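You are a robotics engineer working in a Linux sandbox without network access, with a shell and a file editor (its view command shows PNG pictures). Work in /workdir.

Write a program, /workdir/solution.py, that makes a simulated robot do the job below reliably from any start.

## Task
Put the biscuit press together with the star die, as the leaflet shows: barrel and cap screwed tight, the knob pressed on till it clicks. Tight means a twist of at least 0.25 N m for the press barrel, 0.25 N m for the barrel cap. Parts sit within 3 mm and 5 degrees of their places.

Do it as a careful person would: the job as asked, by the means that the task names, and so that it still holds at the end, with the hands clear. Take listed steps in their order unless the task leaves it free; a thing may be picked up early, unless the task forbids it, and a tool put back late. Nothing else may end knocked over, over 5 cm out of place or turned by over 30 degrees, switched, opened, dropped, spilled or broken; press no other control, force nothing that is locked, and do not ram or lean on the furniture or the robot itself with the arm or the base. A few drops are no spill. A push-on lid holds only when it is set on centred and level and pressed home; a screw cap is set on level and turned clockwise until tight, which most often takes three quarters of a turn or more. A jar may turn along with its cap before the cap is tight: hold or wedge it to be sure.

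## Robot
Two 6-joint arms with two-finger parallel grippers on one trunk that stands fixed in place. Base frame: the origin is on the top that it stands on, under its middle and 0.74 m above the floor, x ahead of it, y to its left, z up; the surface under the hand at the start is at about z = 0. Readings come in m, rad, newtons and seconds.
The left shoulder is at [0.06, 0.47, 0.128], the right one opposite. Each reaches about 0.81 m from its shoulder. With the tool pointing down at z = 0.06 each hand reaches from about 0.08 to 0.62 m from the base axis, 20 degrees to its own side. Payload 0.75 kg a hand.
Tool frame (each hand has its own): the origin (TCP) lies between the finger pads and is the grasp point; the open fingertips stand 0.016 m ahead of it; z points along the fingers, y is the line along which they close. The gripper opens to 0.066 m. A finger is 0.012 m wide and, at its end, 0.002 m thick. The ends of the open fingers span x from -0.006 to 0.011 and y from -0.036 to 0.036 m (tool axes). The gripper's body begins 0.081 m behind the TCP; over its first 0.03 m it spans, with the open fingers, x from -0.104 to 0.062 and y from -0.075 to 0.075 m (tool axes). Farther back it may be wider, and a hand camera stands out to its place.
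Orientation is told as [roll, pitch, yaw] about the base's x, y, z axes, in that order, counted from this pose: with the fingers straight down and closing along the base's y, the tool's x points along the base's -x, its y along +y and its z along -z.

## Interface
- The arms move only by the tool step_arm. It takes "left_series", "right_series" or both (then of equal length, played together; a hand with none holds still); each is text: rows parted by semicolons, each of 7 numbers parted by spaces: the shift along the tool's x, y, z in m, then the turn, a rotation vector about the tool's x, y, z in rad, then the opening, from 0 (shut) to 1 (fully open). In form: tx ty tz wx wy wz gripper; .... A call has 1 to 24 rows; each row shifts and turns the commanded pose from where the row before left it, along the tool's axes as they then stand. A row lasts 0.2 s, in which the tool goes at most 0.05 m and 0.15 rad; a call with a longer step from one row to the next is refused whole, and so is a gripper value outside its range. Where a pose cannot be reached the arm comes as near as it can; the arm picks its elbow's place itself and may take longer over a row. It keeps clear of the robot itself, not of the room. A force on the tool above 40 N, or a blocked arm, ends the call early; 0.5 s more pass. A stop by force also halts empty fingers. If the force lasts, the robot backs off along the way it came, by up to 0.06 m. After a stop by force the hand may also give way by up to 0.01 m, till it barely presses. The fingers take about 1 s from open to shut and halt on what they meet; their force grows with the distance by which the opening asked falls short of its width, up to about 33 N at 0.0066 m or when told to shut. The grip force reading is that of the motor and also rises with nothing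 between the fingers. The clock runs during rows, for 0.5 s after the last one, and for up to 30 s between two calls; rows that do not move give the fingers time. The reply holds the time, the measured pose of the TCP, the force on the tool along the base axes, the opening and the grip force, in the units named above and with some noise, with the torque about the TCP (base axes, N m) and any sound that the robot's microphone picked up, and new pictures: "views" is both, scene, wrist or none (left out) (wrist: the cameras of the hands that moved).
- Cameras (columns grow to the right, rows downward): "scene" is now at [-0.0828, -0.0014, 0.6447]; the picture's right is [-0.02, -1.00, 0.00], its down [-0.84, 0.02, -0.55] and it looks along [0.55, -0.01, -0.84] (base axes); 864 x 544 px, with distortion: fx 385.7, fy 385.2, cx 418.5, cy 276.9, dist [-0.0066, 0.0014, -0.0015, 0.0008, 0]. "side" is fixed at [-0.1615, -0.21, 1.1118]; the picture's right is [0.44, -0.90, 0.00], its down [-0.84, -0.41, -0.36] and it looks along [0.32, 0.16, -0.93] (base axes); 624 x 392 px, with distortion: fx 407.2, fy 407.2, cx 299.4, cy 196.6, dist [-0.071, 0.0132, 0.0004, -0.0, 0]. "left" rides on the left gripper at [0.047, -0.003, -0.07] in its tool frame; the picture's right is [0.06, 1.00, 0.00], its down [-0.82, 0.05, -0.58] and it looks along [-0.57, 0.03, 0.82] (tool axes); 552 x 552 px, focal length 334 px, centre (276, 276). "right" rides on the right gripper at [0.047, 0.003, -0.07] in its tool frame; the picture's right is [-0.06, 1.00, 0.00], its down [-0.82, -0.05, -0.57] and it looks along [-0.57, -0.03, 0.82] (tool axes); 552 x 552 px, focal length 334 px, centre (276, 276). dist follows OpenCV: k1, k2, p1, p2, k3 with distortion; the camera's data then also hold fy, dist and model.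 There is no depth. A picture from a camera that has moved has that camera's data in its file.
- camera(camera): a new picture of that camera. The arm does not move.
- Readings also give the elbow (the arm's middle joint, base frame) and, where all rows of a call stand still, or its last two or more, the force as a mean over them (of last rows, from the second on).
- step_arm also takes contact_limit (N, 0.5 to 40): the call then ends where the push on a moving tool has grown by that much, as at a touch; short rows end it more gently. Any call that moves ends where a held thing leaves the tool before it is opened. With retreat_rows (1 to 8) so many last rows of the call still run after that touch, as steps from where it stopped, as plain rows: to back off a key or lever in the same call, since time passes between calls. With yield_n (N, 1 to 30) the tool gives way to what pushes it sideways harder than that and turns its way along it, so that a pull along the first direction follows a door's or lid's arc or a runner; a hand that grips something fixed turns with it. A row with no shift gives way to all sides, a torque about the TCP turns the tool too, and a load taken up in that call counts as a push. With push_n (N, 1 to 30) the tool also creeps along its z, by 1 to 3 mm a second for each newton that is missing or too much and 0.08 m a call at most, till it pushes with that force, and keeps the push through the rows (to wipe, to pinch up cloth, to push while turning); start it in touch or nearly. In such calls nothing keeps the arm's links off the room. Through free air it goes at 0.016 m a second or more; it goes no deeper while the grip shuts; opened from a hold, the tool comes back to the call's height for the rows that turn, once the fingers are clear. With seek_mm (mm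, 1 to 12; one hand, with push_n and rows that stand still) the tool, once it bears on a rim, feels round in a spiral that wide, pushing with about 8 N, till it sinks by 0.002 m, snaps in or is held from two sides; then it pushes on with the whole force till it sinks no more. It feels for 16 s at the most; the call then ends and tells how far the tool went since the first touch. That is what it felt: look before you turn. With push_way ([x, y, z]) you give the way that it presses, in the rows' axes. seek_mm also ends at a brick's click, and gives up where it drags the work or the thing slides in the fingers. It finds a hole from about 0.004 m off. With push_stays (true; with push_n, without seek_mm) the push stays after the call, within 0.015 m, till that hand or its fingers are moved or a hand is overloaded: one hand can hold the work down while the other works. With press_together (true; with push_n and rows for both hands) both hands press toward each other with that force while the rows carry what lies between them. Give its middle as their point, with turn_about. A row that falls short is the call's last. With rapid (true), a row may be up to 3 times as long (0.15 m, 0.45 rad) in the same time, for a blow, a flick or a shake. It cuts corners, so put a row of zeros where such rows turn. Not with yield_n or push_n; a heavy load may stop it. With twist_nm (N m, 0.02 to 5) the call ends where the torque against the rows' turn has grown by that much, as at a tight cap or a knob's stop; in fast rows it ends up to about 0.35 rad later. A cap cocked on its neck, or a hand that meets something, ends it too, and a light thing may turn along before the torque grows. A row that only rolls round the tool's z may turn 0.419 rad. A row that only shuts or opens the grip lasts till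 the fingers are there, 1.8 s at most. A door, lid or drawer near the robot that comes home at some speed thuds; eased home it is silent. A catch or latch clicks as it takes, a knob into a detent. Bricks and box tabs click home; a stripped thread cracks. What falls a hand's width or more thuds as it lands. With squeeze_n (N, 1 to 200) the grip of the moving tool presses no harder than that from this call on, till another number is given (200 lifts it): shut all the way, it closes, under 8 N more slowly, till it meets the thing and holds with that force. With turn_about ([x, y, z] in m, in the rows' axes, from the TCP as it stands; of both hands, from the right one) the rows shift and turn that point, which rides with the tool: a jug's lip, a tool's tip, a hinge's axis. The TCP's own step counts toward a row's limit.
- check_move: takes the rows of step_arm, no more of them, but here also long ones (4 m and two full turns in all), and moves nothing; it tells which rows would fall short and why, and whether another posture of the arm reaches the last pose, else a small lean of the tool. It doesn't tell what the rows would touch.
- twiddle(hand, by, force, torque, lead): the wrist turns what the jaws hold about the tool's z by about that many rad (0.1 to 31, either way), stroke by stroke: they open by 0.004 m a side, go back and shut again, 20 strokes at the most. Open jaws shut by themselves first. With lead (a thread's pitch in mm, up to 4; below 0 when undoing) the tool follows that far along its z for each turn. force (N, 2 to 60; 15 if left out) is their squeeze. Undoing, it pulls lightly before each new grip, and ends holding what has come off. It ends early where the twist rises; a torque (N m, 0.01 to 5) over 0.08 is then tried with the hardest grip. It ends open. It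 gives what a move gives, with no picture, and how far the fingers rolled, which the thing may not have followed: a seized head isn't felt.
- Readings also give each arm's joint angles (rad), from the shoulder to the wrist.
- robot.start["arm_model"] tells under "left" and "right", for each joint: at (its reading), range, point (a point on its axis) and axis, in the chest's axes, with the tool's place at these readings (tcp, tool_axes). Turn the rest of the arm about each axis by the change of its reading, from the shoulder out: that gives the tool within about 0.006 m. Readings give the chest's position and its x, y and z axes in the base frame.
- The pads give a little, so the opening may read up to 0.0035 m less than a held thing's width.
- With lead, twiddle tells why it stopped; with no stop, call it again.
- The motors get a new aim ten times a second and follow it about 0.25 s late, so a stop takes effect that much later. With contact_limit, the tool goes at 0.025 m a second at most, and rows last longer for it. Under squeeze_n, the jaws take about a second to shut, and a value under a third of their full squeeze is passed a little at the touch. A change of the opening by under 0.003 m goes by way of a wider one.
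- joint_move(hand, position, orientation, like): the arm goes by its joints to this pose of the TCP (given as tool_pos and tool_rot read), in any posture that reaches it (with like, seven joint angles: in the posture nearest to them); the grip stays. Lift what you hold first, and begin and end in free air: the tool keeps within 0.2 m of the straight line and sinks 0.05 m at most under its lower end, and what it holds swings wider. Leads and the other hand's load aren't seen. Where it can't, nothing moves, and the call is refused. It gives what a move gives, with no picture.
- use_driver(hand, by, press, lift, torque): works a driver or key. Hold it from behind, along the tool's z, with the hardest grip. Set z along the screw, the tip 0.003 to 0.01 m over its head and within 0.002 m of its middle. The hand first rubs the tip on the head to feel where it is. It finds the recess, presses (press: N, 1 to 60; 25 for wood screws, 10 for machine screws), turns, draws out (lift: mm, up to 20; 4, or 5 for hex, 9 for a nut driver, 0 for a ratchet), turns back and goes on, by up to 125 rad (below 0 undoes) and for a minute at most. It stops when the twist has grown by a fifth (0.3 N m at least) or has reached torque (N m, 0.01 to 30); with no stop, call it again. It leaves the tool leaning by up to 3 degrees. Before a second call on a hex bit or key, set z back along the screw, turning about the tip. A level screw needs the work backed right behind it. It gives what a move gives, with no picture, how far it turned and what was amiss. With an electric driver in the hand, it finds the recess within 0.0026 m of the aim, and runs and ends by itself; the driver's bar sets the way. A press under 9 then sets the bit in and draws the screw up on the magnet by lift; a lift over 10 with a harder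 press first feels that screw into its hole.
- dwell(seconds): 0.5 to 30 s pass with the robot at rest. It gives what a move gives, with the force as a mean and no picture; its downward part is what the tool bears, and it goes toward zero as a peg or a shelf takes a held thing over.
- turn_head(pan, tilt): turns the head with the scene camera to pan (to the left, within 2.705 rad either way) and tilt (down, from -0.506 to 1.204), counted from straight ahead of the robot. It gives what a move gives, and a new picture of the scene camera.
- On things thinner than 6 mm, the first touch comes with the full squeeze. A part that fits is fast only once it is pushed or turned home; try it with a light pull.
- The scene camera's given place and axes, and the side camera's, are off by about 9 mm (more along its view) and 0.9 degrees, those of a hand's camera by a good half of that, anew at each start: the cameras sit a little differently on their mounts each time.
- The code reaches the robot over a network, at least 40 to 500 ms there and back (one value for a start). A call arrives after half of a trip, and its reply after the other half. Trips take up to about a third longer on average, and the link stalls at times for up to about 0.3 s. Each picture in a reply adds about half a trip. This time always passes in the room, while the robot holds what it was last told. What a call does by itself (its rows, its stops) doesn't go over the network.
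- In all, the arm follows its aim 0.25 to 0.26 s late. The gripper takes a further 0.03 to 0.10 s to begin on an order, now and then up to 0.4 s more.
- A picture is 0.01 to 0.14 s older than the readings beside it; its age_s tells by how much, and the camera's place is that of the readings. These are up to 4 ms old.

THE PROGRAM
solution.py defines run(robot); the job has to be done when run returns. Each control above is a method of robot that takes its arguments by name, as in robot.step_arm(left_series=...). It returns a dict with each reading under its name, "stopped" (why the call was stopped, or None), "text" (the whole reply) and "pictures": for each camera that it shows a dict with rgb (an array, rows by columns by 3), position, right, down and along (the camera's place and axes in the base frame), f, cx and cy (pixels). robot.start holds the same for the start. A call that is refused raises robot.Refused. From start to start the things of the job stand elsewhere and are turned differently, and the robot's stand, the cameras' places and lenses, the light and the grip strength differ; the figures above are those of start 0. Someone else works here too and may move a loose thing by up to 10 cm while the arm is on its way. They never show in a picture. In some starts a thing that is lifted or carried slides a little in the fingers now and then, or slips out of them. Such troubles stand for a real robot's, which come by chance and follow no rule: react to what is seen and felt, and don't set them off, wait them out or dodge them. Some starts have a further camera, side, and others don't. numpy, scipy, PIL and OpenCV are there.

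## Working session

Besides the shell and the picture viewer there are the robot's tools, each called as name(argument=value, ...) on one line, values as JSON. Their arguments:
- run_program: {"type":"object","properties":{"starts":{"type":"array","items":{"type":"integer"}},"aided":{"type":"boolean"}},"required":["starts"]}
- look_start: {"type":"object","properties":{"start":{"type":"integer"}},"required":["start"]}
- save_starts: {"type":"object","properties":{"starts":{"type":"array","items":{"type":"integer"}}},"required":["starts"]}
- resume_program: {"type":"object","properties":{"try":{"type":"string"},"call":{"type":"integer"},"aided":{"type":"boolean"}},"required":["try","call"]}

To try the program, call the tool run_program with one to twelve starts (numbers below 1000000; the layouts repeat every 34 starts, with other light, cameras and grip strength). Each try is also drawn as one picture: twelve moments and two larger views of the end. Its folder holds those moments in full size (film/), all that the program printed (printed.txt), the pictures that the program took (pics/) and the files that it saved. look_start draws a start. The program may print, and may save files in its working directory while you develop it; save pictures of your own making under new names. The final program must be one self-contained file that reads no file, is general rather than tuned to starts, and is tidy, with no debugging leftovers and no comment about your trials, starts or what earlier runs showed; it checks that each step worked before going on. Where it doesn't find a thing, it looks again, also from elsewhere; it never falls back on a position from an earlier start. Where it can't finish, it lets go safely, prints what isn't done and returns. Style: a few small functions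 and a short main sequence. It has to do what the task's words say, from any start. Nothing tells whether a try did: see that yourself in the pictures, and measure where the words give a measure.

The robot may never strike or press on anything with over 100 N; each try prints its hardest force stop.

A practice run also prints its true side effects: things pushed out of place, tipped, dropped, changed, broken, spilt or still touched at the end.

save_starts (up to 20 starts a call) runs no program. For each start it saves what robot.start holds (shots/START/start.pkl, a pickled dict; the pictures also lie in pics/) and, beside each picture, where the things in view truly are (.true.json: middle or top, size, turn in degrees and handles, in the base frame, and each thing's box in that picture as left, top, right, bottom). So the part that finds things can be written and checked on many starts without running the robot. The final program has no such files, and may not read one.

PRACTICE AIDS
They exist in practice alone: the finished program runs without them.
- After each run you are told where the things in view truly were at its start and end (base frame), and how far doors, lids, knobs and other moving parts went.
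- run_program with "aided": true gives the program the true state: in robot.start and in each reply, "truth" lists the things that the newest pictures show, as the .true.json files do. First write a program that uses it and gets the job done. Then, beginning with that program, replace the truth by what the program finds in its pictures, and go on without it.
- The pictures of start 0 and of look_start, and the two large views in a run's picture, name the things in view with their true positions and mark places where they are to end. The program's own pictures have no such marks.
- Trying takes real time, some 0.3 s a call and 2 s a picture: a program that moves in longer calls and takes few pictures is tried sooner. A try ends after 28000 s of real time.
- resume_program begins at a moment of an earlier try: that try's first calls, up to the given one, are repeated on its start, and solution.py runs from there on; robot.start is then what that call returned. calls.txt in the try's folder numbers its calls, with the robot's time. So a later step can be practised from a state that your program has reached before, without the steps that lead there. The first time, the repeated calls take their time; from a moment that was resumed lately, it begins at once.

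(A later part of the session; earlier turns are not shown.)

```bash
cd /workdir && wc -l src/*.py && sed -n 170,330p runs/047_start56/log.txt | cut -c1-220
```

```text
  165 src/a_geometry.py
  110 src/b_shapes.py
  176 src/c_vision.py
  200 src/d_arm.py
  100 src/e_room.py
  135 src/f_calibrate.py
   79 src/g_survey.py
  162 src/h_bench.py
  145 src/i_plan.py
  190 src/j_moves.py
  245 src/k_steps.py
 1707 total
 678  787    SITS cap True
 678  787 STEP 7 screw the cap tight cpu 113
 679  789 checkpoint call 679
 684  794   worker right [0. 0. 0.] [-0.1 -1.  -0.1]
 691  804     beside barrel [158.2   2.3   7.2] tilt [-0.4 -0.1] moved [2.3 1.4 0.4] share 0.93 
 705  816     creep left left -0.6 miss [0.2 0.6 0.1] calls 14 F [-1.9  7.   3.3] q [-1.1  0.4  2.3  0.6 -1.1 -0.3]
 706  817     grip left w 46.4 gf 24.0 moved [ 0.6 -1.1 -0.7] F [-2.8  4.2  3.6]
 715  827     sight cap [157.8   2.9 115.4] tilt [ 0.1 -0.3] moved [1.9 1.9 1.7] share 0.83 
 732  842     creep right left -0.7 miss [-0.3 -0.3  0.7] calls 12 F [0.7 2.1 3.8] q [ 1.4  0.4  1.3 -0.   1.4 -2.7]
 733  844     grip right w 54.6 gf 24.0 moved [ 0.2 -0.6 -1.4] F [-0.5 -2.9  4.9]
 734  844     ease 4.9 -> 0.5 dz 0.0
 735  846      j5 -2.41 Mz 0.10 other -0.05 F [-1.1 -8.  -1.6] [157.2   1.2 133.8] w 54.6
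 736  851      j5 -1.03 Mz 0.09 other -0.07 F [1.4 6.1 6.9] [156.9   2.3 133.3] w 54.6
 737  856      j5 0.36 Mz 0.04 other 0.00 F [-0.6 -2.4 -0.1] [157.7   2.1 132.8] w 54.6
 738  862      j5 1.74 Mz 0.09 other -0.01 F [ 0.  -3.3  2.5] [158.3   1.3 132.3] w 54.6
 739  865      j5 2.52 Mz 0.08 other 0.04 F [-0.7 -7.1 -2.4] [157.8   0.9 132. ] w 54.6
 740  866     grip right w 66.0 gf 0.0 moved [-0.4  0.2  0.2] F [-0.1 -3.3 -0.6]
 752  879     sight cap [157.4   2.3 114.3] tilt [ 0.1 -0.3] moved [-0.4 -0.6 -1.1] share 0.77 0.77 0.77 0.78
 769  896     creep right left -0.8 miss [ 0.1 -0.1  0.8] calls 12 F [0.2 2.6 3.6] q [ 1.4  0.4  1.3 -0.   1.4 -2.7]
 770  897     grip right w 55.2 gf 24.4 moved [ 0.3 -0.1 -0.2] F [ 0.5 -0.9  6.5]
 771  898     ease 6.5 -> -1.0 dz 0.0
 772  900      j5 -2.40 Mz 0.06 other 0.01 F [ 0.4 -1.1  0.6] [156.4   1.1 133.6] w 55.2
 773  905      j5 -1.02 Mz 0.05 other 0.02 F [2.5 4.2 5.1] [156.    1.9 133.3] w 55.2
 774  910      j5 0.36 Mz 0.07 other 0.01 F [ 0.5 -5.5 -3.8] [156.7   1.7 133. ] w 55.2
 775  915      j5 1.74 Mz 0.04 other -0.09 F [1.4 0.4 3.1] [157.    1.2 132.3] w 55.2
 776  918      j5 2.52 Mz 0.03 other -0.04 F [ 1.2 -1.7  0.7] [156.8   0.7 132. ] w 55.2
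 777  919     grip right w 66.0 gf 0.1 moved [-0.2  0.  -0.1] F [0.6 1.8 2. ]
 789  933     sight cap [157.    2.3 112.9] tilt [ 0.1 -0.3] moved [-0.4  0.  -1.4] share 0.74 0.74 0.77 0.77
 806  949     creep right left -0.2 miss [-0.5 -0.1  0.2] calls 12 F [0.2 3.  4. ] q [ 1.4  0.4  1.3 -0.   1.4 -2.7]
 807  951     grip right w 54.9 gf 24.1 moved [ 0.4 -0.1 -0.2] F [1.  1.2 8.8]
 808  952     ease 8.8 -> -4.7 dz 0.1
 809  953      j5 -2.40 Mz 0.06 other -0.08 F [0.9 2.2 3.8] [156.8   1.  133. ] w 54.9
 810  958      j5 -1.02 Mz 0.08 other -0.06 F [-1.3 -3.7 -4.2] [156.8   1.9 132.4] w 54.9
 811  964      j5 0.36 Mz 0.02 other -0.01 F [1.2 6.7 5.5] [157.2   1.6 132.2] w 54.9
 812  969      j5 1.74 Mz 0.06 other -0.05 F [ 0.9 -1.6 -1.1] [157.4   0.9 131.6] w 54.9
 813  972      j5 2.52 Mz 0.05 other -0.01 F [-0.9 -7.6 -3.7] [157.    0.6 131.5] w 54.9
 814  973     grip right w 65.9 gf 0.0 moved [-0.1  0.   0. ] F [-0.4 -5.  -1.1]
 826  987     sight cap [157.2   2.7 111.5] tilt [ 0.1 -0.3] moved [ 0.1  0.4 -1.3] share 0.78 0.78 0.81 0.81
 843 1003     creep right left -0.9 miss [-0.2  0.   0.9] calls 12 F [-0.8  3.   4.9] q [ 1.4  0.4  1.3 -0.   1.4 -2.7]
 844 1004     grip right w 54.4 gf 24.0 moved [ 0.5 -0.2 -0.3] F [0.  3.7 7.6]
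 845 1005     ease 7.6 -> -3.7 dz 0.1
 846 1007      j5 -2.40 Mz 0.04 other -0.09 F [-0.8 -2.2  0.1] [157.2   1.2 130.9] w 54.4
 847 1012      j5 -1.03 Mz 0.02 other -0.05 F [1.6 4.4 2.8] [157.1   1.8 130.4] w 54.4
 848 1017      j5 0.35 Mz 0.07 other 0.07 F [1.5 5.  4.1] [157.7   1.8 129.9] w 54.4
 849 1019   ** step_arm ['stopped in row 5 (right hand): the torque grew by the amount asked; the commanded pose is now the measured one']
 849 1019      j5 0.57 Mz -0.19 other 0.14 F [2.  9.6 6.4] [157.7   3.2 130. ] w 54.4
 850 1020      j5 0.57 Mz 0.21 other -0.10 F [-1.  -6.2 -6.9] [157.7   3.2 130.1] w 54.4
 851 1021      j5 0.59 Mz 0.34 other -0.17 F [-1.  -2.  -3.6] [157.3   3.2 130.2] w 54.4
 852 1022      j5 0.62 Mz 0.31 other -0.22 F [1.2 7.9 3.1] [157.2   3.4 130.2] w 54.4
 853 1022      j5 0.64 Mz 0.37 other -0.24 F [ 0.3  0.7 -2. ] [157.4   3.3 130.5] w 54.4
 854 1023      j5 0.68 Mz 0.40 other -0.22 F [-1.6 -6.6 -6. ] [157.1   3.5 130.6] w 54.3
 855 1024      j5 0.73 Mz 0.14 other -0.08 F [-0.5 -0.4 -2. ] [156.6   3.9 130.6] w 54.3
 856 1024      j5 0.75 Mz 0.31 other -0.21 F [ 0.3  2.4 -1.3] [156.5   4.1 130.7] w 54.3
 857 1025      j5 0.77 Mz 0.38 other -0.19 F [-0.6  0.2 -2.4] [156.4   4.3 130.8] w 54.3
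 858 1026      j5 0.80 Mz 0.44 other -0.26 F [ 0.  -1.5 -3.1] [156.4   4.4 130.9] w 54.3
 859 1027     grip right w 66.1 gf 0.1 moved [ 1.  -0.6 -0.1] F [-1.6  0.  -0.9]
 861 1029     grip left w 65.9 gf 0.0 moved [ 1.  -0.2  0.1] F [ 1.6 -1.5 -0.5]
 878 1052     sight cap [157.5   7.4 110.5] tilt [ 0.1 -0.3] moved [ 0.3  4.7 -1. ] share 0.74 0.74 0.75 0.77
 878 1052     sight cap [157.5   7.6 109.9] tilt [ 0.1 -0.3] moved [0.  0.1 2.1] share 0.77 0.77 0.77 0.77
 878 1052    SITS cap False
 878 1052 !!!! TROUBLE the cap does not sit where it should ['run', 'attempt', 'tighten_cap', 'confirm']
 883 1060   worker left [0. 0. 0.] [ 0.1  1.  -0.1]
 890 1070     beside barrel [157.2   8.9   7.6] tilt [-0.  -0.2] moved [0.  1.4 0.8] share 0.96 
 904 1081     creep right left 0.4 miss [-0.2  0.5  0.5] calls 14 F [-1.4 -7.1  3.5] q [ 1.3  0.4  2.4 -0.2 -1.1  0.1]
 905 1083     grip right w 46.4 gf 23.7 moved [ 0.1  0.7 -0.9] F [-0.9 -3.6  2.4]
 915 1093     sight cap [157.    7.5 108.2] tilt [ 0.1 -0.3] moved [-0.6 -0.1 -1.6] share 0.74 0.74 0.79 0.79
 932 1109     creep left left -0.1 miss [0.2 0.5 0.1] calls 12 F [ 1.1 -2.6  4. ] q [-1.3  0.4  1.3 -0.1  1.4 -2.7]
 933 1110     grip left w 55.0 gf 23.8 moved [-0.1  0.6 -1.4] F [ 0.9 -0.4  6.6]
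 934 1111     ease 6.6 -> -1.6 dz 0.1
 935 1112   ** step_arm ['stopped in row 3 (left hand): the torque grew by the amount asked; the commanded pose is now the measured one']
 935 1112      j5 -2.67 Mz -0.32 other 0.22 F [ 1.7 -3.9  4.1] [156.4   9.1 127.3] w 55.0
 936 1113      j5 -2.67 Mz 0.09 other -0.06 F [ 1.3 -6.3  5.3] [156.5   9.  127.3] w 55.0
 937 1113      j5 -2.66 Mz 0.38 other -0.26 F [ 0.3 -0.3 -0.6] [156.8   9.1 127.3] w 55.0
 938 1114      j5 -2.62 Mz 0.42 other -0.31 F [-1.4  1.8 -1.3] [156.9   8.9 127.4] w 55.0
 939 1115      j5 -2.60 Mz 0.39 other -0.35 F [ 0.9 -5.2  2.8] [157.2   8.6 127.7] w 55.0
 940 1116      j5 -2.55 Mz 0.12 other -0.16 F [-0.4 -4.9  0.8] [156.9   7.9 127.6] w 55.0
 941 1116      j5 -2.52 Mz 0.30 other -0.19 F [-1.8  4.9 -3.5] [156.9   7.8 127.7] w 55.0
 942 1117      j5 -2.49 Mz 0.28 other -0.22 F [-1.4  2.3 -2.5] [157.    7.6 127.9] w 55.0
 943 1118      j5 -2.47 Mz 0.36 other -0.24 F [ 0.  -4.5  1.2] [157.    7.5 128. ] w 54.9
 944 1119      j5 -2.44 Mz 0.36 other -0.30 F [ 0.4 -2.6  0.5] [157.    7.4 128.3] w 54.9
 945 1120      j5 -2.42 Mz 0.42 other -0.27 F [-1.  -2.  -0.3] [157.    7.3 128.4] w 54.9
 946 1127      j5 -1.00 Mz 0.09 other 0.04 F [10.3 -6.3  4.9] [171.2   7.1 133.3] w 0.0
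 947 1128   ** step_arm ['stopped in row 1 (left hand): the held thing left the tool; the commanded pose is now the measured one']
 947 1128      j5 -1.00 Mz -0.02 other 0.05 F [ 1.9 -7.2  4.7] [171.5   6.9 133.4] w 0.0
 948 1128      j5 -0.98 Mz -0.02 other 0.05 F [ 1.6 -5.2  3.4] [171.5   6.8 133.3] w 0.0
 949 1129      j5 -0.95 Mz 0.01 other 0.03 F [ 0.2  5.6 -1.8] [171.7   7.3 133.4] w 0.0
 950 1130      j5 -0.92 Mz 0.00 other 0.04 F [ 2.  -5.9  3.2] [171.7   7.2 133.4] w 0.0
 951 1131      j5 -0.89 Mz 0.00 other 0.05 F [ 1.5 -5.8  2.2] [171.7   7.  133.3] w 0.0
 952 1131      j5 -0.86 Mz -0.02 other 0.02 F [ 0.   1.2 -1. ] [171.7   7.1 133.2] w 0.0
 953 1132      j5 -0.83 Mz 0.06 other 0.05 F [ 0.  -2.4  1.5] [171.6   6.9 133.2] w 0.0
 954 1133      j5 -0.80 Mz 0.08 other 0.01 F [ 0.   2.9 -2.9] [171.7   7.1 133.2] w 0.0
 955 1134      j5 -0.77 Mz 0.03 other 0.03 F [ 1.5 -6.7  3. ] [171.7   6.9 133.3] w 0.0
 956 1134      j5 -0.75 Mz 0.06 other -0.02 F [-1.2  4.7 -2.4] [171.7   7.1 133.2] w 0.0
 957 1135      j5 -0.71 Mz 0.02 other 0.03 F [ 0.9 -6.4  3.7] [171.7   6.9 133.1] w 0.0
 958 1140      j5 0.68 Mz 0.02 other 0.04 F [-1.6  6.7 -2.8] [171.5   8.1 133.4] w 0.0
 959 1146      j5 2.05 Mz 0.00 other 0.04 F [-1.   1.5 -0.2] [171.1   7.8 133.8] w 0.0
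 960 1148      j5 2.48 Mz 0.00 other 0.03 F [-0.6  0.   0.9] [171.2   7.3 133.8] w 0.0
 961 1148     grip left w 13.8 gf 0.1 moved [ 0.2 -0.7  0.1] F [ 0.5 -3.4  2.2]
 973 1163     sight cap [158.6  12.2 108.9] tilt [ 0.1 -0.3] moved [1.7 4.7 0.7] share 0.25 0.25 0.42 0.25
 973 1163 !!!! TROUBLE the cap is not where it was expected ['attempt', 'tighten_cap', 'take_hold', 'sight']
 974 1166     grip right w 65.6 gf 0.1 moved [-0.3 -0.1  1.1] F [-1.   0.5  1.1]
1036 1234    not there: cap 11
1036 1234    search cap [143.3 -21.5 110.9] tilt [-0.2  0.5]
1036 1234   worker right [0. 0. 0.] [-0.1 -1.  -0.1]
1043 1261     beside barrel [143.9 -21.8   7. ] tilt [-0.3 -0.2] moved [ 0.7 -0.3  0.1] share 0.92 
1057 1272     creep left left -0.5 miss [ 0.1  0.6 -0.5] calls 14 F [-2.2  7.7  2.9] q [-1.2  0.4  2.3  0.5 -1.1 -0.3]
1058 1274     grip left w 46.3 gf 23.9 moved [ 0.2 -0.7 -1.6] F [-2.9  6.7  2.6]
1069 1285     sight cap [143.3 -21.3 110. ] tilt [-0.2  0.5] moved [-0.   0.2 -0.9] share 0.76 0.76 0.78 0.77
1086 1301     creep right left -3.2 miss [0.4 1.  3.2] calls 12 F [1.4 3.9 3.9] q [ 1.4  0.4  1.4 -0.   1.4 -2.7]
1087 1303     grip right w 54.3 gf 24.1 moved [ 0.3 -0.3 -0.1] F [-0.1 -2.8  3.1]
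1088 1304     ease 3.1 -> 0.2 dz 0.0
1089 1304   ** step_arm ['stopped in row 3 (right hand): the torque grew by the amount asked; the commanded pose is now the measured one']
1089 1304      j5 -2.66 Mz -0.35 other 0.14 F [-0.9 -5.9 -3.2] [142.4 -23.8 127.2] w 54.3
1090 1305      j5 -2.66 Mz 0.13 other -0.11 F [0.4 2.9 4.7] [142.3 -23.8 127.2] w 54.3
1091 1306      j5 -2.65 Mz 0.40 other -0.30 F [0.6 0.8 0.1] [142.  -23.7 127.2] w 54.3
1092 1307      j5 -2.62 Mz 0.42 other -0.29 F [-0.5  0.8 -0.4] [142.  -23.6 127.2] w 54.3
1093 1308      j5 -2.59 Mz 0.36 other -0.34 F [1.1 4.7 2.3] [142.1 -23.1 127.2] w 54.3
1094 1308      j5 -2.55 Mz 0.14 other -0.21 F [-1.5 -1.  -3.3] [141.6 -22.8 127.4] w 54.3
1095 1309      j5 -2.52 Mz 0.21 other -0.15 F [ 0.3 -1.  -2.5] [141.3 -22.6 127.7] w 54.3
1096 1310      j5 -2.50 Mz 0.34 other -0.27 F [0.8 4.9 0.3] [141.1 -22.4 127.8] w 54.3
1097 1311      j5 -2.47 Mz 0.41 other -0.24 F [0.1 3.5 0.4] [140.8 -22.2 127.9] w 54.3
1098 1312      j5 -2.44 Mz 0.47 other -0.27 F [-0.3  4.   1.6] [140.8 -21.9 127.8] w 54.3
1099 1313     grip right w 65.8 gf 0.0 moved [ 1.1 -0.2 -0. ] F [0.3 3.7 0.8]
1101 1315     grip left w 66.1 gf 0.2 moved [ 1.3 -0.   0. ] F [ 1.6 -1.5 -0.8]
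1120 1339     sight cap [145.3 -20.2 109.8] tilt [-0.2  0.5] moved [ 2.   1.1 -0.2] share 0.83 
1120 1339     sight cap [145.3 -20.  109.3] tilt [-0.1  0.2] moved [0.1 0.2 1.5] share 0.82 
1120 1339    SITS cap True
1120 1339 STEP 8 put the sleeve on cpu 161
1121 1341 checkpoint call 1121
1127 1346   grasp sleeve right tilt 0 roll 0 q [ 0.6  0.2  2.1 -0.   0.9  0.7]
1134 1356     sight sleeve [ 338.1 -263.9    7.6] tilt [-0.1 -0.2] moved [-0.5 -0.1 -0.5] share 0.91 
1150 1370     creep right left -0.6 miss [0.2 0.4 0.6] calls 11 F [ 0.2 -0.8  3.4] q [ 0.6  0.2  2.1 -0.   0.9  0.7]
1151 1371     grip right w 19.0 gf 23.6 moved [ 0.4 -0.6 -0.8] F [-1.8 -1.3  4.3]
1154 1374     measure sleeve [ 334.2 -267.5   46. ] tilt [1.4 0.8] moved [ 0.2 -1.5 -0.5] share 0.86 
1159 1379     measure sleeve [116.5   8.6 193.2] tilt [-0.2  0.8] moved [ 0.  -0.1  0.2] share 0.85 
1162 1382     measure sleeve [174.1   9.3 194.1] tilt [-0.1  0.6] moved [-0.  -0.1  0.2] share 0.85 
1162 1382     sight plunger [145.  -21.2   6.9] tilt [-0.1 -0. ] moved [ 0.1 -0.6 -0. ] share 0.92 
1168 1388     measure sleeve [144.2 -21.4 178.6] tilt [-0.1  0.1] moved [-0.1 -0.1  0.2] share 0.86 
1177 1396     creep right left -0.1 miss [-0.   0.   0.1] calls 9 F [0.5 2.4 4.1] q [ 1.4  0.3  1.3 -0.   1.5  0.4]
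1177 1396     ERR sleeve [-0.8 -0.1  1.2] tool [ 0.5  0.6 -1.2] abs [-0.9  3.7 -0.4] [-0.1  3.8 -1.6]
1186 1402     creep right left 3.3 miss [-0.5 -1.3 -3.3] calls 9 F [ 1.8  7.6 13.1] q [ 1.4  0.4  1.4 -0.   1.4  0.4]
1187 1403     ease 13.1 -> -2.9 dz 0.0
1188 1404     grip right w 33.0 gf 0.1 moved [-0.  -0.   0.1] F [-1.7 -5.9 -1.5]
1196 1412     sight cap [145.3 -20.3 109.7] tilt [-0.1  0.2] moved [-0.  -0.3  0.3] share 0.86 
1196 1412     sight sleeve [145.2 -21.4 125.6] tilt [-0.  -0.2] moved [-0.2 -1.1 -0. ] share 0.94 
1196 1412    SITS sleeve True
1196 1412 STEP 9 press the knob on cpu 169
1197 1413 checkpoint call 1197
1203 1418   grasp knob right tilt 15 roll 0 q [ 0.9  0.7  1.3  0.1  1.  -0.8]
1211 1432     sight knob [389.2 -20.7  -0.6] tilt [-0.3  0.4] moved [ 0.5 -0.7 -0.1] share 0.92 
1225 1445     creep right left 0.1 miss [ 0.5  1.4 -0.1] calls 9 F [-6.4 -8.1  1.3] q [ 0.9  0.7  1.3  0.1  1.  -0.8]
1226 1446     grip right w 32.4 gf 24.1 moved [ 0.8  1.1 -0.8] F [-4.7 -7.   0.7]
1229 1449     measure knob [386.4 -23.   27. ] tilt [1.5 1.3] moved [ 0.7 -0.2  0.1] share 0.85 
1233 1453     measure knob [ 86.2  12.8 180.7] tilt [0.5 1.9] moved [-0.  0. -0.] share 0.84 
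1236 1455     measure knob [144.6   8.  191.5] tilt [0.3 1.4] moved [ 0.  -0.1  0.1] share 0.84 
1236 1455     sight plunger [146.1 -21.    6.8] tilt [-0.2  0. ] moved [ 0.6 -0.7 -0.1] share 0.78 
1242 1462     measure knob [149.5 -20.7 178.2] tilt [-10.9  -0.3] moved [ 0.8 -0.  -1.3] share 0.88 0.57 0.62 0.88
1248 1469     measure knob [146.4 -22.3 180.1] tilt [ 0.  -1.3] moved [ 0.1 -2.4  0.3] share 0.84 
1257 1476     creep right left -0.4 miss [0.4 0.1 0.4] calls 9 F [0.8 1.6 3.5] q [ 1.3  0.2  1.5  0.2  1.3 -0.3]
1257 1476     ERR knob [-0.4 -1.7  2.3] tool [ 1.1  0.9 -2.5] abs [0.4 2.3 0.6] [ 0.8  4.  -1.7]
1259 1478   ** step_arm ['heard: snap']
```

```bash
cd /workdir && cat src/k_steps.py
```

```text
# ---------------------------------------------------------------- the leaflet's steps

SEATS = {"ring": 0, "die": 4, "barrel": 8.5, "plunger": 8.5, "grip": 103.5, "cap": 109.5, "sleeve": 125.5, "knob": 152.5}
FITTING = {  # the part that it is aimed at, the one that it is checked against, its heights once entered and when let go
    "die": ("ring", "ring", 21, 21), "barrel": ("ring", "ring", 15, 15), "plunger": ("barrel", "barrel", 110, 8.5),
    "grip": ("barrel", "barrel", 113, 103.5), "cap": ("plunger", None, 145, 115.5),
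    "sleeve": ("plunger", "cap", 156, 125.5), "knob": ("plunger", "cap", 158, 152.5)}
ROD = np.array([0.002, 0.002, 0.0005, 0.012, 0.012, 0.02])
SEATED = np.array([0.0007, 0.0007, 0.002, 0.02, 0.02, 0.05])
LEANS = {"die": 9, "sleeve": 12, "knob": 12}  # in degrees, for the parts whose lean the pictures show only roughly
MOVABLE = ["ring", "barrel", "plunger", "cap", "sleeve", "knob"]


def on_press(bench, height):
    return shift(bench.parts["ring"][:3, 3] + Z * height * MM)


def sits(bench, name, height):
    """Whether the pictures show a part on the press, centred, level and at this height."""
    base, top = FITTING[name][1], top_of(name, on_press(bench, height))
    arm = min(bench.arms, key=lambda arm: norm(arm.tool[:3, 3] - top))
    way = top - SHOULDER[arm.hand]
    views = inspect(bench, arm, [name, base or name], pose(tool_rotation(np.arctan2(way[1], way[0])), top + Z * APPROACH))
    expected = shift(bench.sight(base or name, views, STANDING)[:3, 3])
    expected[2, 3] = expected[2, 3] + (height - SEATS[base]) * MM if base else on_press(bench, height)[2, 3]
    bench.parts[name] = pose(bench.parts[name][:3, :3], expected[:3, 3])
    place = bench.sight(name, views, SEATED)
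    miss = top_of(name, place) - top_of(name, expected)
    centred = norm(miss[:2]) < (5 if name == "plunger" else 3) * MM
    return centred and lean(place) < LEANS.get(name, 4) * DEG and -5 * MM < miss[2] < 1.8 * MM


def confirm(bench, name, height):
    if not sits(bench, name, height):
        raise Trouble(f"the {name} does not sit where it should")


def enter(bench, arm, name, rise, offset):
    """Aims the load at the press and lowers it till it has entered; returns its goal there, or None."""
    target, _, entered, last = FITTING[name]
    goal = plan_put(bench, arm, [on_press(bench, last)], rise + 0.02)
    views = inspect(bench, arm, [target] + ["barrel"] * (name == "cap"), shift(Z * rise) @ goal @ inverse(arm.held))
    if name == "cap":
        bench.sight("barrel", views, STANDING)
    goal[:2, 3] = (top_of(target, bench.sight(target, views, ROD if target == "plunger" else STANDING)) + offset)[:2]
    poise(bench, arm, shift(Z * rise) @ goal)
    height = on_press(bench, entered)[2, 3]
    if lower(arm, goal, height - MM) > 2.5 * MM and target != "plunger" and name != "die":
        arm.seek()
        measure_load(arm, arm.look())
    place = arm.tool @ arm.held
    if place[2, 3] < height + (4 if name == "die" else 1.5) * MM and lean(place) < 5 * DEG:
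        return goal
    withdraw(bench, arm)
    return None


def push_home(bench, arm, name, goal):
    """Takes a part that has entered down to where it is let go."""
    goal[:2, 3], arm.heard = (bench.parts["barrel"] if name == "cap" else arm.tool @ arm.held)[:2, 3], ""
    if lower(arm, goal, goal[2, 3] - MM) > 2.5 * MM and name == "cap":
        arm.seek()
    for force in (8, 16, 24) if name == "knob" else ():
        if not arm.heard:
            arm.play([np.zeros(6)] * 10, push_n=force, push_way=(-arm.tool[2, :3]).tolist())


def put_on(bench, name, resting):
    """Fetches a part and leaves it on the press, where it is to rest at this height."""
    _, _, entered, last = FITTING[name]
    seat = on_press(bench, last)
    rise = max(bench.press_top() - seat[2, 3], 0) + 0.018
    if name in ("sleeve", "knob") and lean(bench.parts.get(name, seat)) > 3 * FALLEN:
        stand_up(bench, name)
    arm = fetch(bench, name, [seat], rise + 0.03)
    for offset in (0 * Z, 0 * Z, *heading(np.radians([0, 120, 240])) * 1.5 * MM):
        goal = enter(bench, arm, name, rise, offset)
        if goal is not None:
            break
    else:
        raise Trouble(f"the {name} does not go onto the press")
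    if entered > last:
        push_home(bench, arm, name, goal)
    if name in CONCENTRIC:
        bench.record("ring", shift([*(arm.tool @ arm.held)[:2, 3], bench.parts["ring"][2, 3]]))
    let_go(bench, arm)
    bench.parts[name] = pose(goal[:3, :3], on_press(bench, resting)[:3, 3])


def mount(bench, name):
    resting = SEATS[name] if name == "die" else FITTING[name][3]
    if not (name in bench.parts and bench.over_press(bench.parts[name]) and sits(bench, name, resting)):
        put_on(bench, name, resting)
        confirm(bench, name, resting)
    bench.press.append(name)
    bench.record(name, bench.parts[name])


def place_ring(bench):
    """Stands the ring where both hands can work on it, after making room there."""
    site = choose_site(bench)
    for name in MOVABLE[1:]:
        if name in bench.parts and spacing(site[None], name, bench.parts[name])[0] < 0.065:
            move(bench, name, parking_spots(bench, name))
    if "ring" not in bench.parts or norm(bench.parts["ring"][:3, 3] - site) > 0.01:
        move(bench, "ring", [shift(site)])
    if lean(bench.parts["ring"]) > 3 * DEG:
        raise Trouble("the ring does not stand level")
    bench.parts["ring"], bench.press = shift([*bench.parts["ring"][:2, 3], site[2]]), ["ring"]


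def tighten_barrel(bench):
    """One hand lifts the press and turns the barrel; the other holds the ring during each stroke."""
    moves = [shift(offset) for offset in corners((-0.03, 0, 0.04), (-0.04, 0, 0.04), [0.08])]
    worker, helper, aloft, side = plan_turning(bench, "barrel", moves, (11, 8, 80))
    take_hold(bench, worker, "barrel", turning_hold(worker, "barrel", bench.parts["barrel"]), 54 * MM)
    roll(worker, 0.12, STROKE[1], push_n=5, twist_nm=0.2, may_stop=True)
    worker.ease()
    goal = aloft @ bench.parts["barrel"]
    lift(bench, worker, "barrel")
    come_over(bench, worker, goal @ inverse(worker.held))
    roll(worker, -0.2, STROKE[0])
    check_straight(worker)
    with beside(bench, helper, "ring", side):
        goal = worker.tool
        for _ in range(6):
            clasp(helper, "ring", 56 * MM)
            if stroke(worker):
                break
            helper.grip(FULL_OPENING)
            roll(worker, -0.2, STROKE[0])
            goal = shift(-Z * MM) @ goal
            worker.creep(pose(worker.tool[:3, :3], goal[:3, 3]))
        else:
            raise Trouble("the barrel does not come tight")
    bench.room(helper).travel(helper.home)
    check_straight(worker)
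    for name in ("ring", "die"):
        worker.load[name] = worker.held @ shift(Z * (SEATS[name] - SEATS["barrel"]) * MM)
    set_down(bench, worker, [shift(choose_site(bench) + Z * SEATS["barrel"] * MM)])
    confirm(bench, "barrel", SEATS["barrel"])


def tighten_cap(bench):
    """One hand holds the barrel; the other turns the cap and takes a new hold for each stroke."""
    worker, helper, _, side = plan_turning(bench, "cap", [np.eye(4)], (71.5, 4, 82))
    with beside(bench, helper, "barrel", shift(-Z * SEATS["barrel"] * MM) @ side):
        clasp(helper, "barrel", 47 * MM)
        for _ in range(6):
            take_hold(bench, worker, "cap", turning_hold(worker, "cap", bench.parts["cap"]), 55 * MM)
            worker.ease()
            tight = stroke(worker)
            let_go(bench, worker)
            if tight:
                break
        else:
            raise Trouble("the cap does not come tight")
    for arm in (worker, helper):
        bench.room(arm).travel(arm.home)
    confirm(bench, "cap", SEATS["cap"])


def put_aside(bench, arm):
    """Sets the load down in the open, or else where it was taken from."""
    name = arm.gripped
    withdraw(bench, arm)
    if name in bench.press:
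        return set_down(bench, arm, [shift(choose_site(bench) + Z * norm((arm.held - arm.load["ring"])[:3, 3]))])
    if name in MOVABLE or name not in bench.origins:
        with contextlib.suppress(NoRoom):
            return set_down(bench, arm, parking_spots(bench, name))
    return set_down(bench, arm, [bench.origins[name]])


def free_hands(bench):
    """Sets down what is still carried, and opens any hand that is left shut or close to something."""
    for arm in bench.arms:
        if arm.load and arm.reading("width") > 3 * MM:
            put_aside(bench, arm)
        elif arm.opening == 0 or bench.room(arm).gaps(arm.joints).min() < 0.01:
            let_go(bench, arm)


def right_press(bench):
    """Stands the press up again if it has fallen over with nothing loose on it."""
    if bench.press and lean(bench.parts["ring"]) > FALLEN:
        if bench.press[-1] != "barrel":
            raise Trouble("the press has fallen over")
        move(bench, "barrel", [shift(choose_site(bench) + Z * bench.height("barrel"))])


def make_room(bench, name):
    """Moves aside the loose part that is nearest to this one."""
    place = bench.parts[name][:3, 3] if name in bench.parts else on_press(bench, 0)[:3, 3]
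    loose = [other for other in MOVABLE if other in bench.parts and other not in bench.press + [name]]
    if loose:
        other = min(loose, key=lambda other: spacing(place[None], other, bench.parts[other])[0])
        move(bench, other, parking_spots(bench, other))


def get_ready(bench, mishap):
    """Frees the hands, looks round, and puts right what a mishap has left."""
    free_hands(bench)
    bench.survey(mishap and mishap.part)
    if isinstance(mishap, NoRoom):
        make_room(bench, mishap.part)
    right_press(bench)


def attempt(bench, step, *arguments):
    """Does a step, and begins it anew after a mishap."""
    mishap = None
    for _ in range(5):
        try:
            if bench.fixtures:
                get_ready(bench, mishap)
            return step(bench, *arguments)
        except Trouble as trouble:
            print(f"Mishap: {trouble}.")
            mishap = trouble
    raise mishap


STEPS = [("find the things", Bench.set_up), ("stand the ring", place_ring), ("lay the star die in", mount, "die"),
         ("set the barrel in", mount, "barrel"), ("screw the barrel tight", tighten_barrel),
         ("put the plunger in", mount, "plunger"), ("put the finger grip on", mount, "grip"),
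         ("set the cap on", mount, "cap"), ("screw the cap tight", tighten_cap),
         ("put the sleeve on", mount, "sleeve"), ("press the knob on", mount, "knob")]


def run(robot):
    bench, left = Bench(robot), list(STEPS)
    try:
        while left:
            attempt(bench, *left[0][1:])
            del left[0]
        print("The press is put together.")
    except Trouble as trouble:
        print(f"Stopped: {trouble}. Not done: {', '.join(step[0] for step in left)}.")
    with contextlib.suppress(Trouble):
        if bench.fixtures:
            free_hands(bench)
            bench.park()
```

```bash
cd /workdir && cat src/j_moves.py
```

```text
# ---------------------------------------------------------------- picking, placing and turning

HELD = np.array([0.0015, 0.0006, 0.0015, 0.01, 0.03, 0.01])
LOOSE = np.array([0.003, 0.003, 0.001, 0.02, 0.02, 0.02])
STANDING = np.array([0.002, 0.002, 0.001, 0.004, 0.004, 0.02])


def measure_load(arm, view):
    """Finds anew how the load sits in the fingers, where it may have slid and turned."""
    place, share = locate(SHAPES[arm.gripped], [view], arm.tool @ arm.held, HELD, arm.tool @ shift(Z * 8 * MM))
    if share < FOUND - 0.1:
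        raise Trouble(f"the {arm.gripped} is not seen in the hand")
    arm.load = arm.carried(inverse(arm.tool) @ place @ inverse(arm.held))


def inspect(bench, arm, names, tool):
    """Pictures of these parts from two places near this tool pose from which much of them shows."""
    room, view, options, views = bench.room(arm), arm.view(bench.robot.start["pictures"][arm.hand]), [], []
    for offset in corners(*[np.arange(-3, 4) * 0.03] * 2, (0.02, 0.05)):
        joints = room.posture(shift(offset) @ tool, arm.solve(tool))
        if joints is not None and room.clearance(joints) > 0.01:
            view.camera, view.screens = arm.camera(joints), screens(bench.parts, arm.carried(shift(offset) @ tool))
            shown = [view.shows(view.outline(SHAPES[name], bench.parts[name], 4)[1]).sum() for name in names]
            options.append((-np.prod(shown) ** (1 / len(names)) * (1 - 3 * norm(offset)), offset, joints))
    best, joints = cheapest(options, names[0])
    others = [option for option in options if norm(option[1] - best) > 0.055] or options
    for joints in (cheapest(others, names[0])[1], joints):
        bench.room(arm).travel(joints)
        views.append(arm.look())
        if arm.load:
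            measure_load(arm, views[-1])
        views[-1].carried = arm.carried(arm.tool)
    return views


def come_over(bench, arm, tool):
    room = bench.room(arm)
    room.travel(room.posture(shift(Z * 0.015) @ tool, arm.solve(tool)))
    arm.hover(tool)


def clasp(arm, name, width):
    arm.grip(0)
    if not -6 * MM < arm.reading("width") - width < 3 * MM:
        raise Trouble(f"the fingers did not close on the {name}", name)


def take_hold(bench, arm, name, grasp, width):
    way = way_in(bench.parts[name] @ grasp)
    arm.grip(FULL_OPENING)
    views = inspect(bench, arm, [name], shift(-way * APPROACH) @ bench.parts[name] @ grasp)
    tool = bench.sight(name, views, STANDING if name in bench.press else LOOSE) @ grasp
    arm.grip(width + PLAY)
    come_over(bench, arm, shift(-way * APPROACH) @ tool)
    if arm.creep(tool, Z * 0.01, way) > min(1.7 * SHAPES[name].middle[2], 6 * MM):
        raise Trouble(f"the fingers did not get to the {name}", name)
    arm.ease(9)
    clasp(arm, name, width)


def withdraw(bench, arm):
    """Lifts a part that is over the press straight up till it is clear of it."""
    place = arm.tool @ arm.held
    if bench.over_press(place):
        arm.line(shift(Z * max(bench.press_top() + 0.03 - place[2, 3], 0)) @ arm.tool, 0.3)


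def lift(bench, arm, name):
    """Lifts the gripped part clear and measures how it is held."""
    place = bench.parts[name]
    arm.load = {part: inverse(arm.tool) @ bench.parts.pop(part) for part in bench.unit_of(name)}
    if bench.over_press(place):
        withdraw(bench, arm)
    else:
        bench.origins[name] = place
        arm.line(shift(-way_in(arm.tool) * 0.05) @ arm.tool)
    measure_load(arm, arm.look())


def fetch(bench, name, goals, rise):
    """Picks a part up so that it can be brought to one of the goals; returns the arm."""
    if name not in bench.parts:
        raise Trouble(f"the {name} is not to be seen")
    arm, grasp, width = plan_grasp(bench, name, bench.parts[name], goals, rise)
    bench.failed.append(bench.parts[name] @ grasp)
    take_hold(bench, arm, name, grasp, width)
    lift(bench, arm, name)
    bench.failed.pop()
    return arm


def poise(bench, arm, goal):
    """Brings the load to this pose in the air, and again if it is seen to have slid."""
    for _ in range(3):
        come_over(bench, arm, goal @ inverse(arm.held))
        measure_load(arm, arm.look())
        if lean(inverse(goal) @ arm.tool @ arm.held) < 1.5 * DEG:
            break


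def lower(arm, goal, height):
    """Lowers the load along the goal's axis to this height; returns how far it stays above."""
    goal = shift(Z * (height - goal[2, 3])) @ goal
    return arm.creep(goal @ inverse(arm.held), arm.held[:3, 3])


def let_go(bench, arm, rise=APPROACH):
    arm.ease()
    bench.parts.update(arm.carried(arm.tool))
    arm.load = {}
    arm.grip(arm.reading("width") + PLAY)
    arm.line(shift(-way_in(arm.tool) * rise) @ arm.tool)


def set_down(bench, arm, goals):
    goal = plan_put(bench, arm, goals, APPROACH)
    poise(bench, arm, shift(Z * 0.025) @ goal)
    if lower(arm, goal, goal[2, 3] - 1.5 * MM) > 6 * MM:
        raise Trouble(f"the {arm.gripped} met something on its way down")
    let_go(bench, arm)


def move(bench, name, goals):
    arm = fetch(bench, name, goals, APPROACH)
    set_down(bench, arm, goals)
    bench.sight(name, inspect(bench, arm, [name], arm.tool), LOOSE)
    bench.park()


def stand_up(bench, name):
    """Stands a lying part up in the open; one that lies too cramped for that is first laid down there."""
    spots = parking_spots(bench, name)
    if not can_move(bench, name, bench.parts[name], spots):
        spots = parking_spots(bench, name, 8)
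        places = [lying_on(spot, name) for spot in spots]
        move(bench, name, [place for place, spot in zip(places, spots) if can_move(bench, name, place, [spot])])
    move(bench, name, spots)


@contextlib.contextmanager
def beside(bench, helper, name, grasp):
    """Puts the open fingers round a part from the side, and takes them away again afterwards."""
    room, back, place = bench.room(helper), grasp @ shift(-Z * BACK), bench.everything()[name]
    helper.grip(FULL_OPENING)
    room.travel(room.posture(shift(place[:3, 3] + Z * 0.035) @ back))
    helper.line(shift(place[:3, 3] + Z * 0.008) @ back, 0.3)
    view = helper.look()
    view.screens = screens(bench.everything())
    place = bench.everything()[name]
    place, share = locate(SHAPES[name], [view], place, STANDING * [1, 1, 2, 2, 2, 1], shift(place[:3, 3]))
    if share < FOUND:
        raise Trouble(f"the {name} is not where the other hand should hold it")
    tool = shift(place[:3, 3]) @ grasp
    try:
        if helper.creep(tool, Z * 0.005, tool[:3, 2], 3 * MM) > 5 * MM:
            raise Trouble(f"the fingers met something on their way to the {name}")
        yield
    finally:
        helper.grip(FULL_OPENING)
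        helper.line(shift(Z * 0.005) @ helper.tool @ shift(-Z * BACK))


def roll(arm, step, end, **options):
    return arm.play([[0, 0, step * 0.4 * MM * (step > 0), 0, 0, step]] * round((end - arm.joints[5]) / step), **options)


def check_straight(arm):
    """Makes sure that the load still has its axis along the one about which the wrist turns."""
    measure_load(arm, arm.look())
    if lean(arm.held @ pose(DOWN)) > 3.5 * DEG or norm(arm.held[:2, 3]) > 8 * MM:
        raise Trouble(f"the {arm.gripped} has slid in the fingers")


def stroke(arm):
    """Turns what the hand holds clockwise as far as the wrist goes; returns whether it has come tight."""
    def twist():
        return arm.reading("wrist_torque")[2]

    free = []
    while arm.joints[5] < STROKE[1] - 0.1:
        stopped = roll(arm, 0.06, min(arm.joints[5] + (1.4 if free else 0.3), STROKE[1]), twist_nm=0.2, may_stop=True)
        friction = np.clip(np.median(free or [0.1]), 0.06, 0.18)
        for _ in range(10 if stopped or twist() > friction + 0.15 else 0):
            if twist() > friction + 0.34:
                return True
            roll(arm, 0.03, arm.joints[5] + 0.03)
        free.append(twist())
    return False
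```

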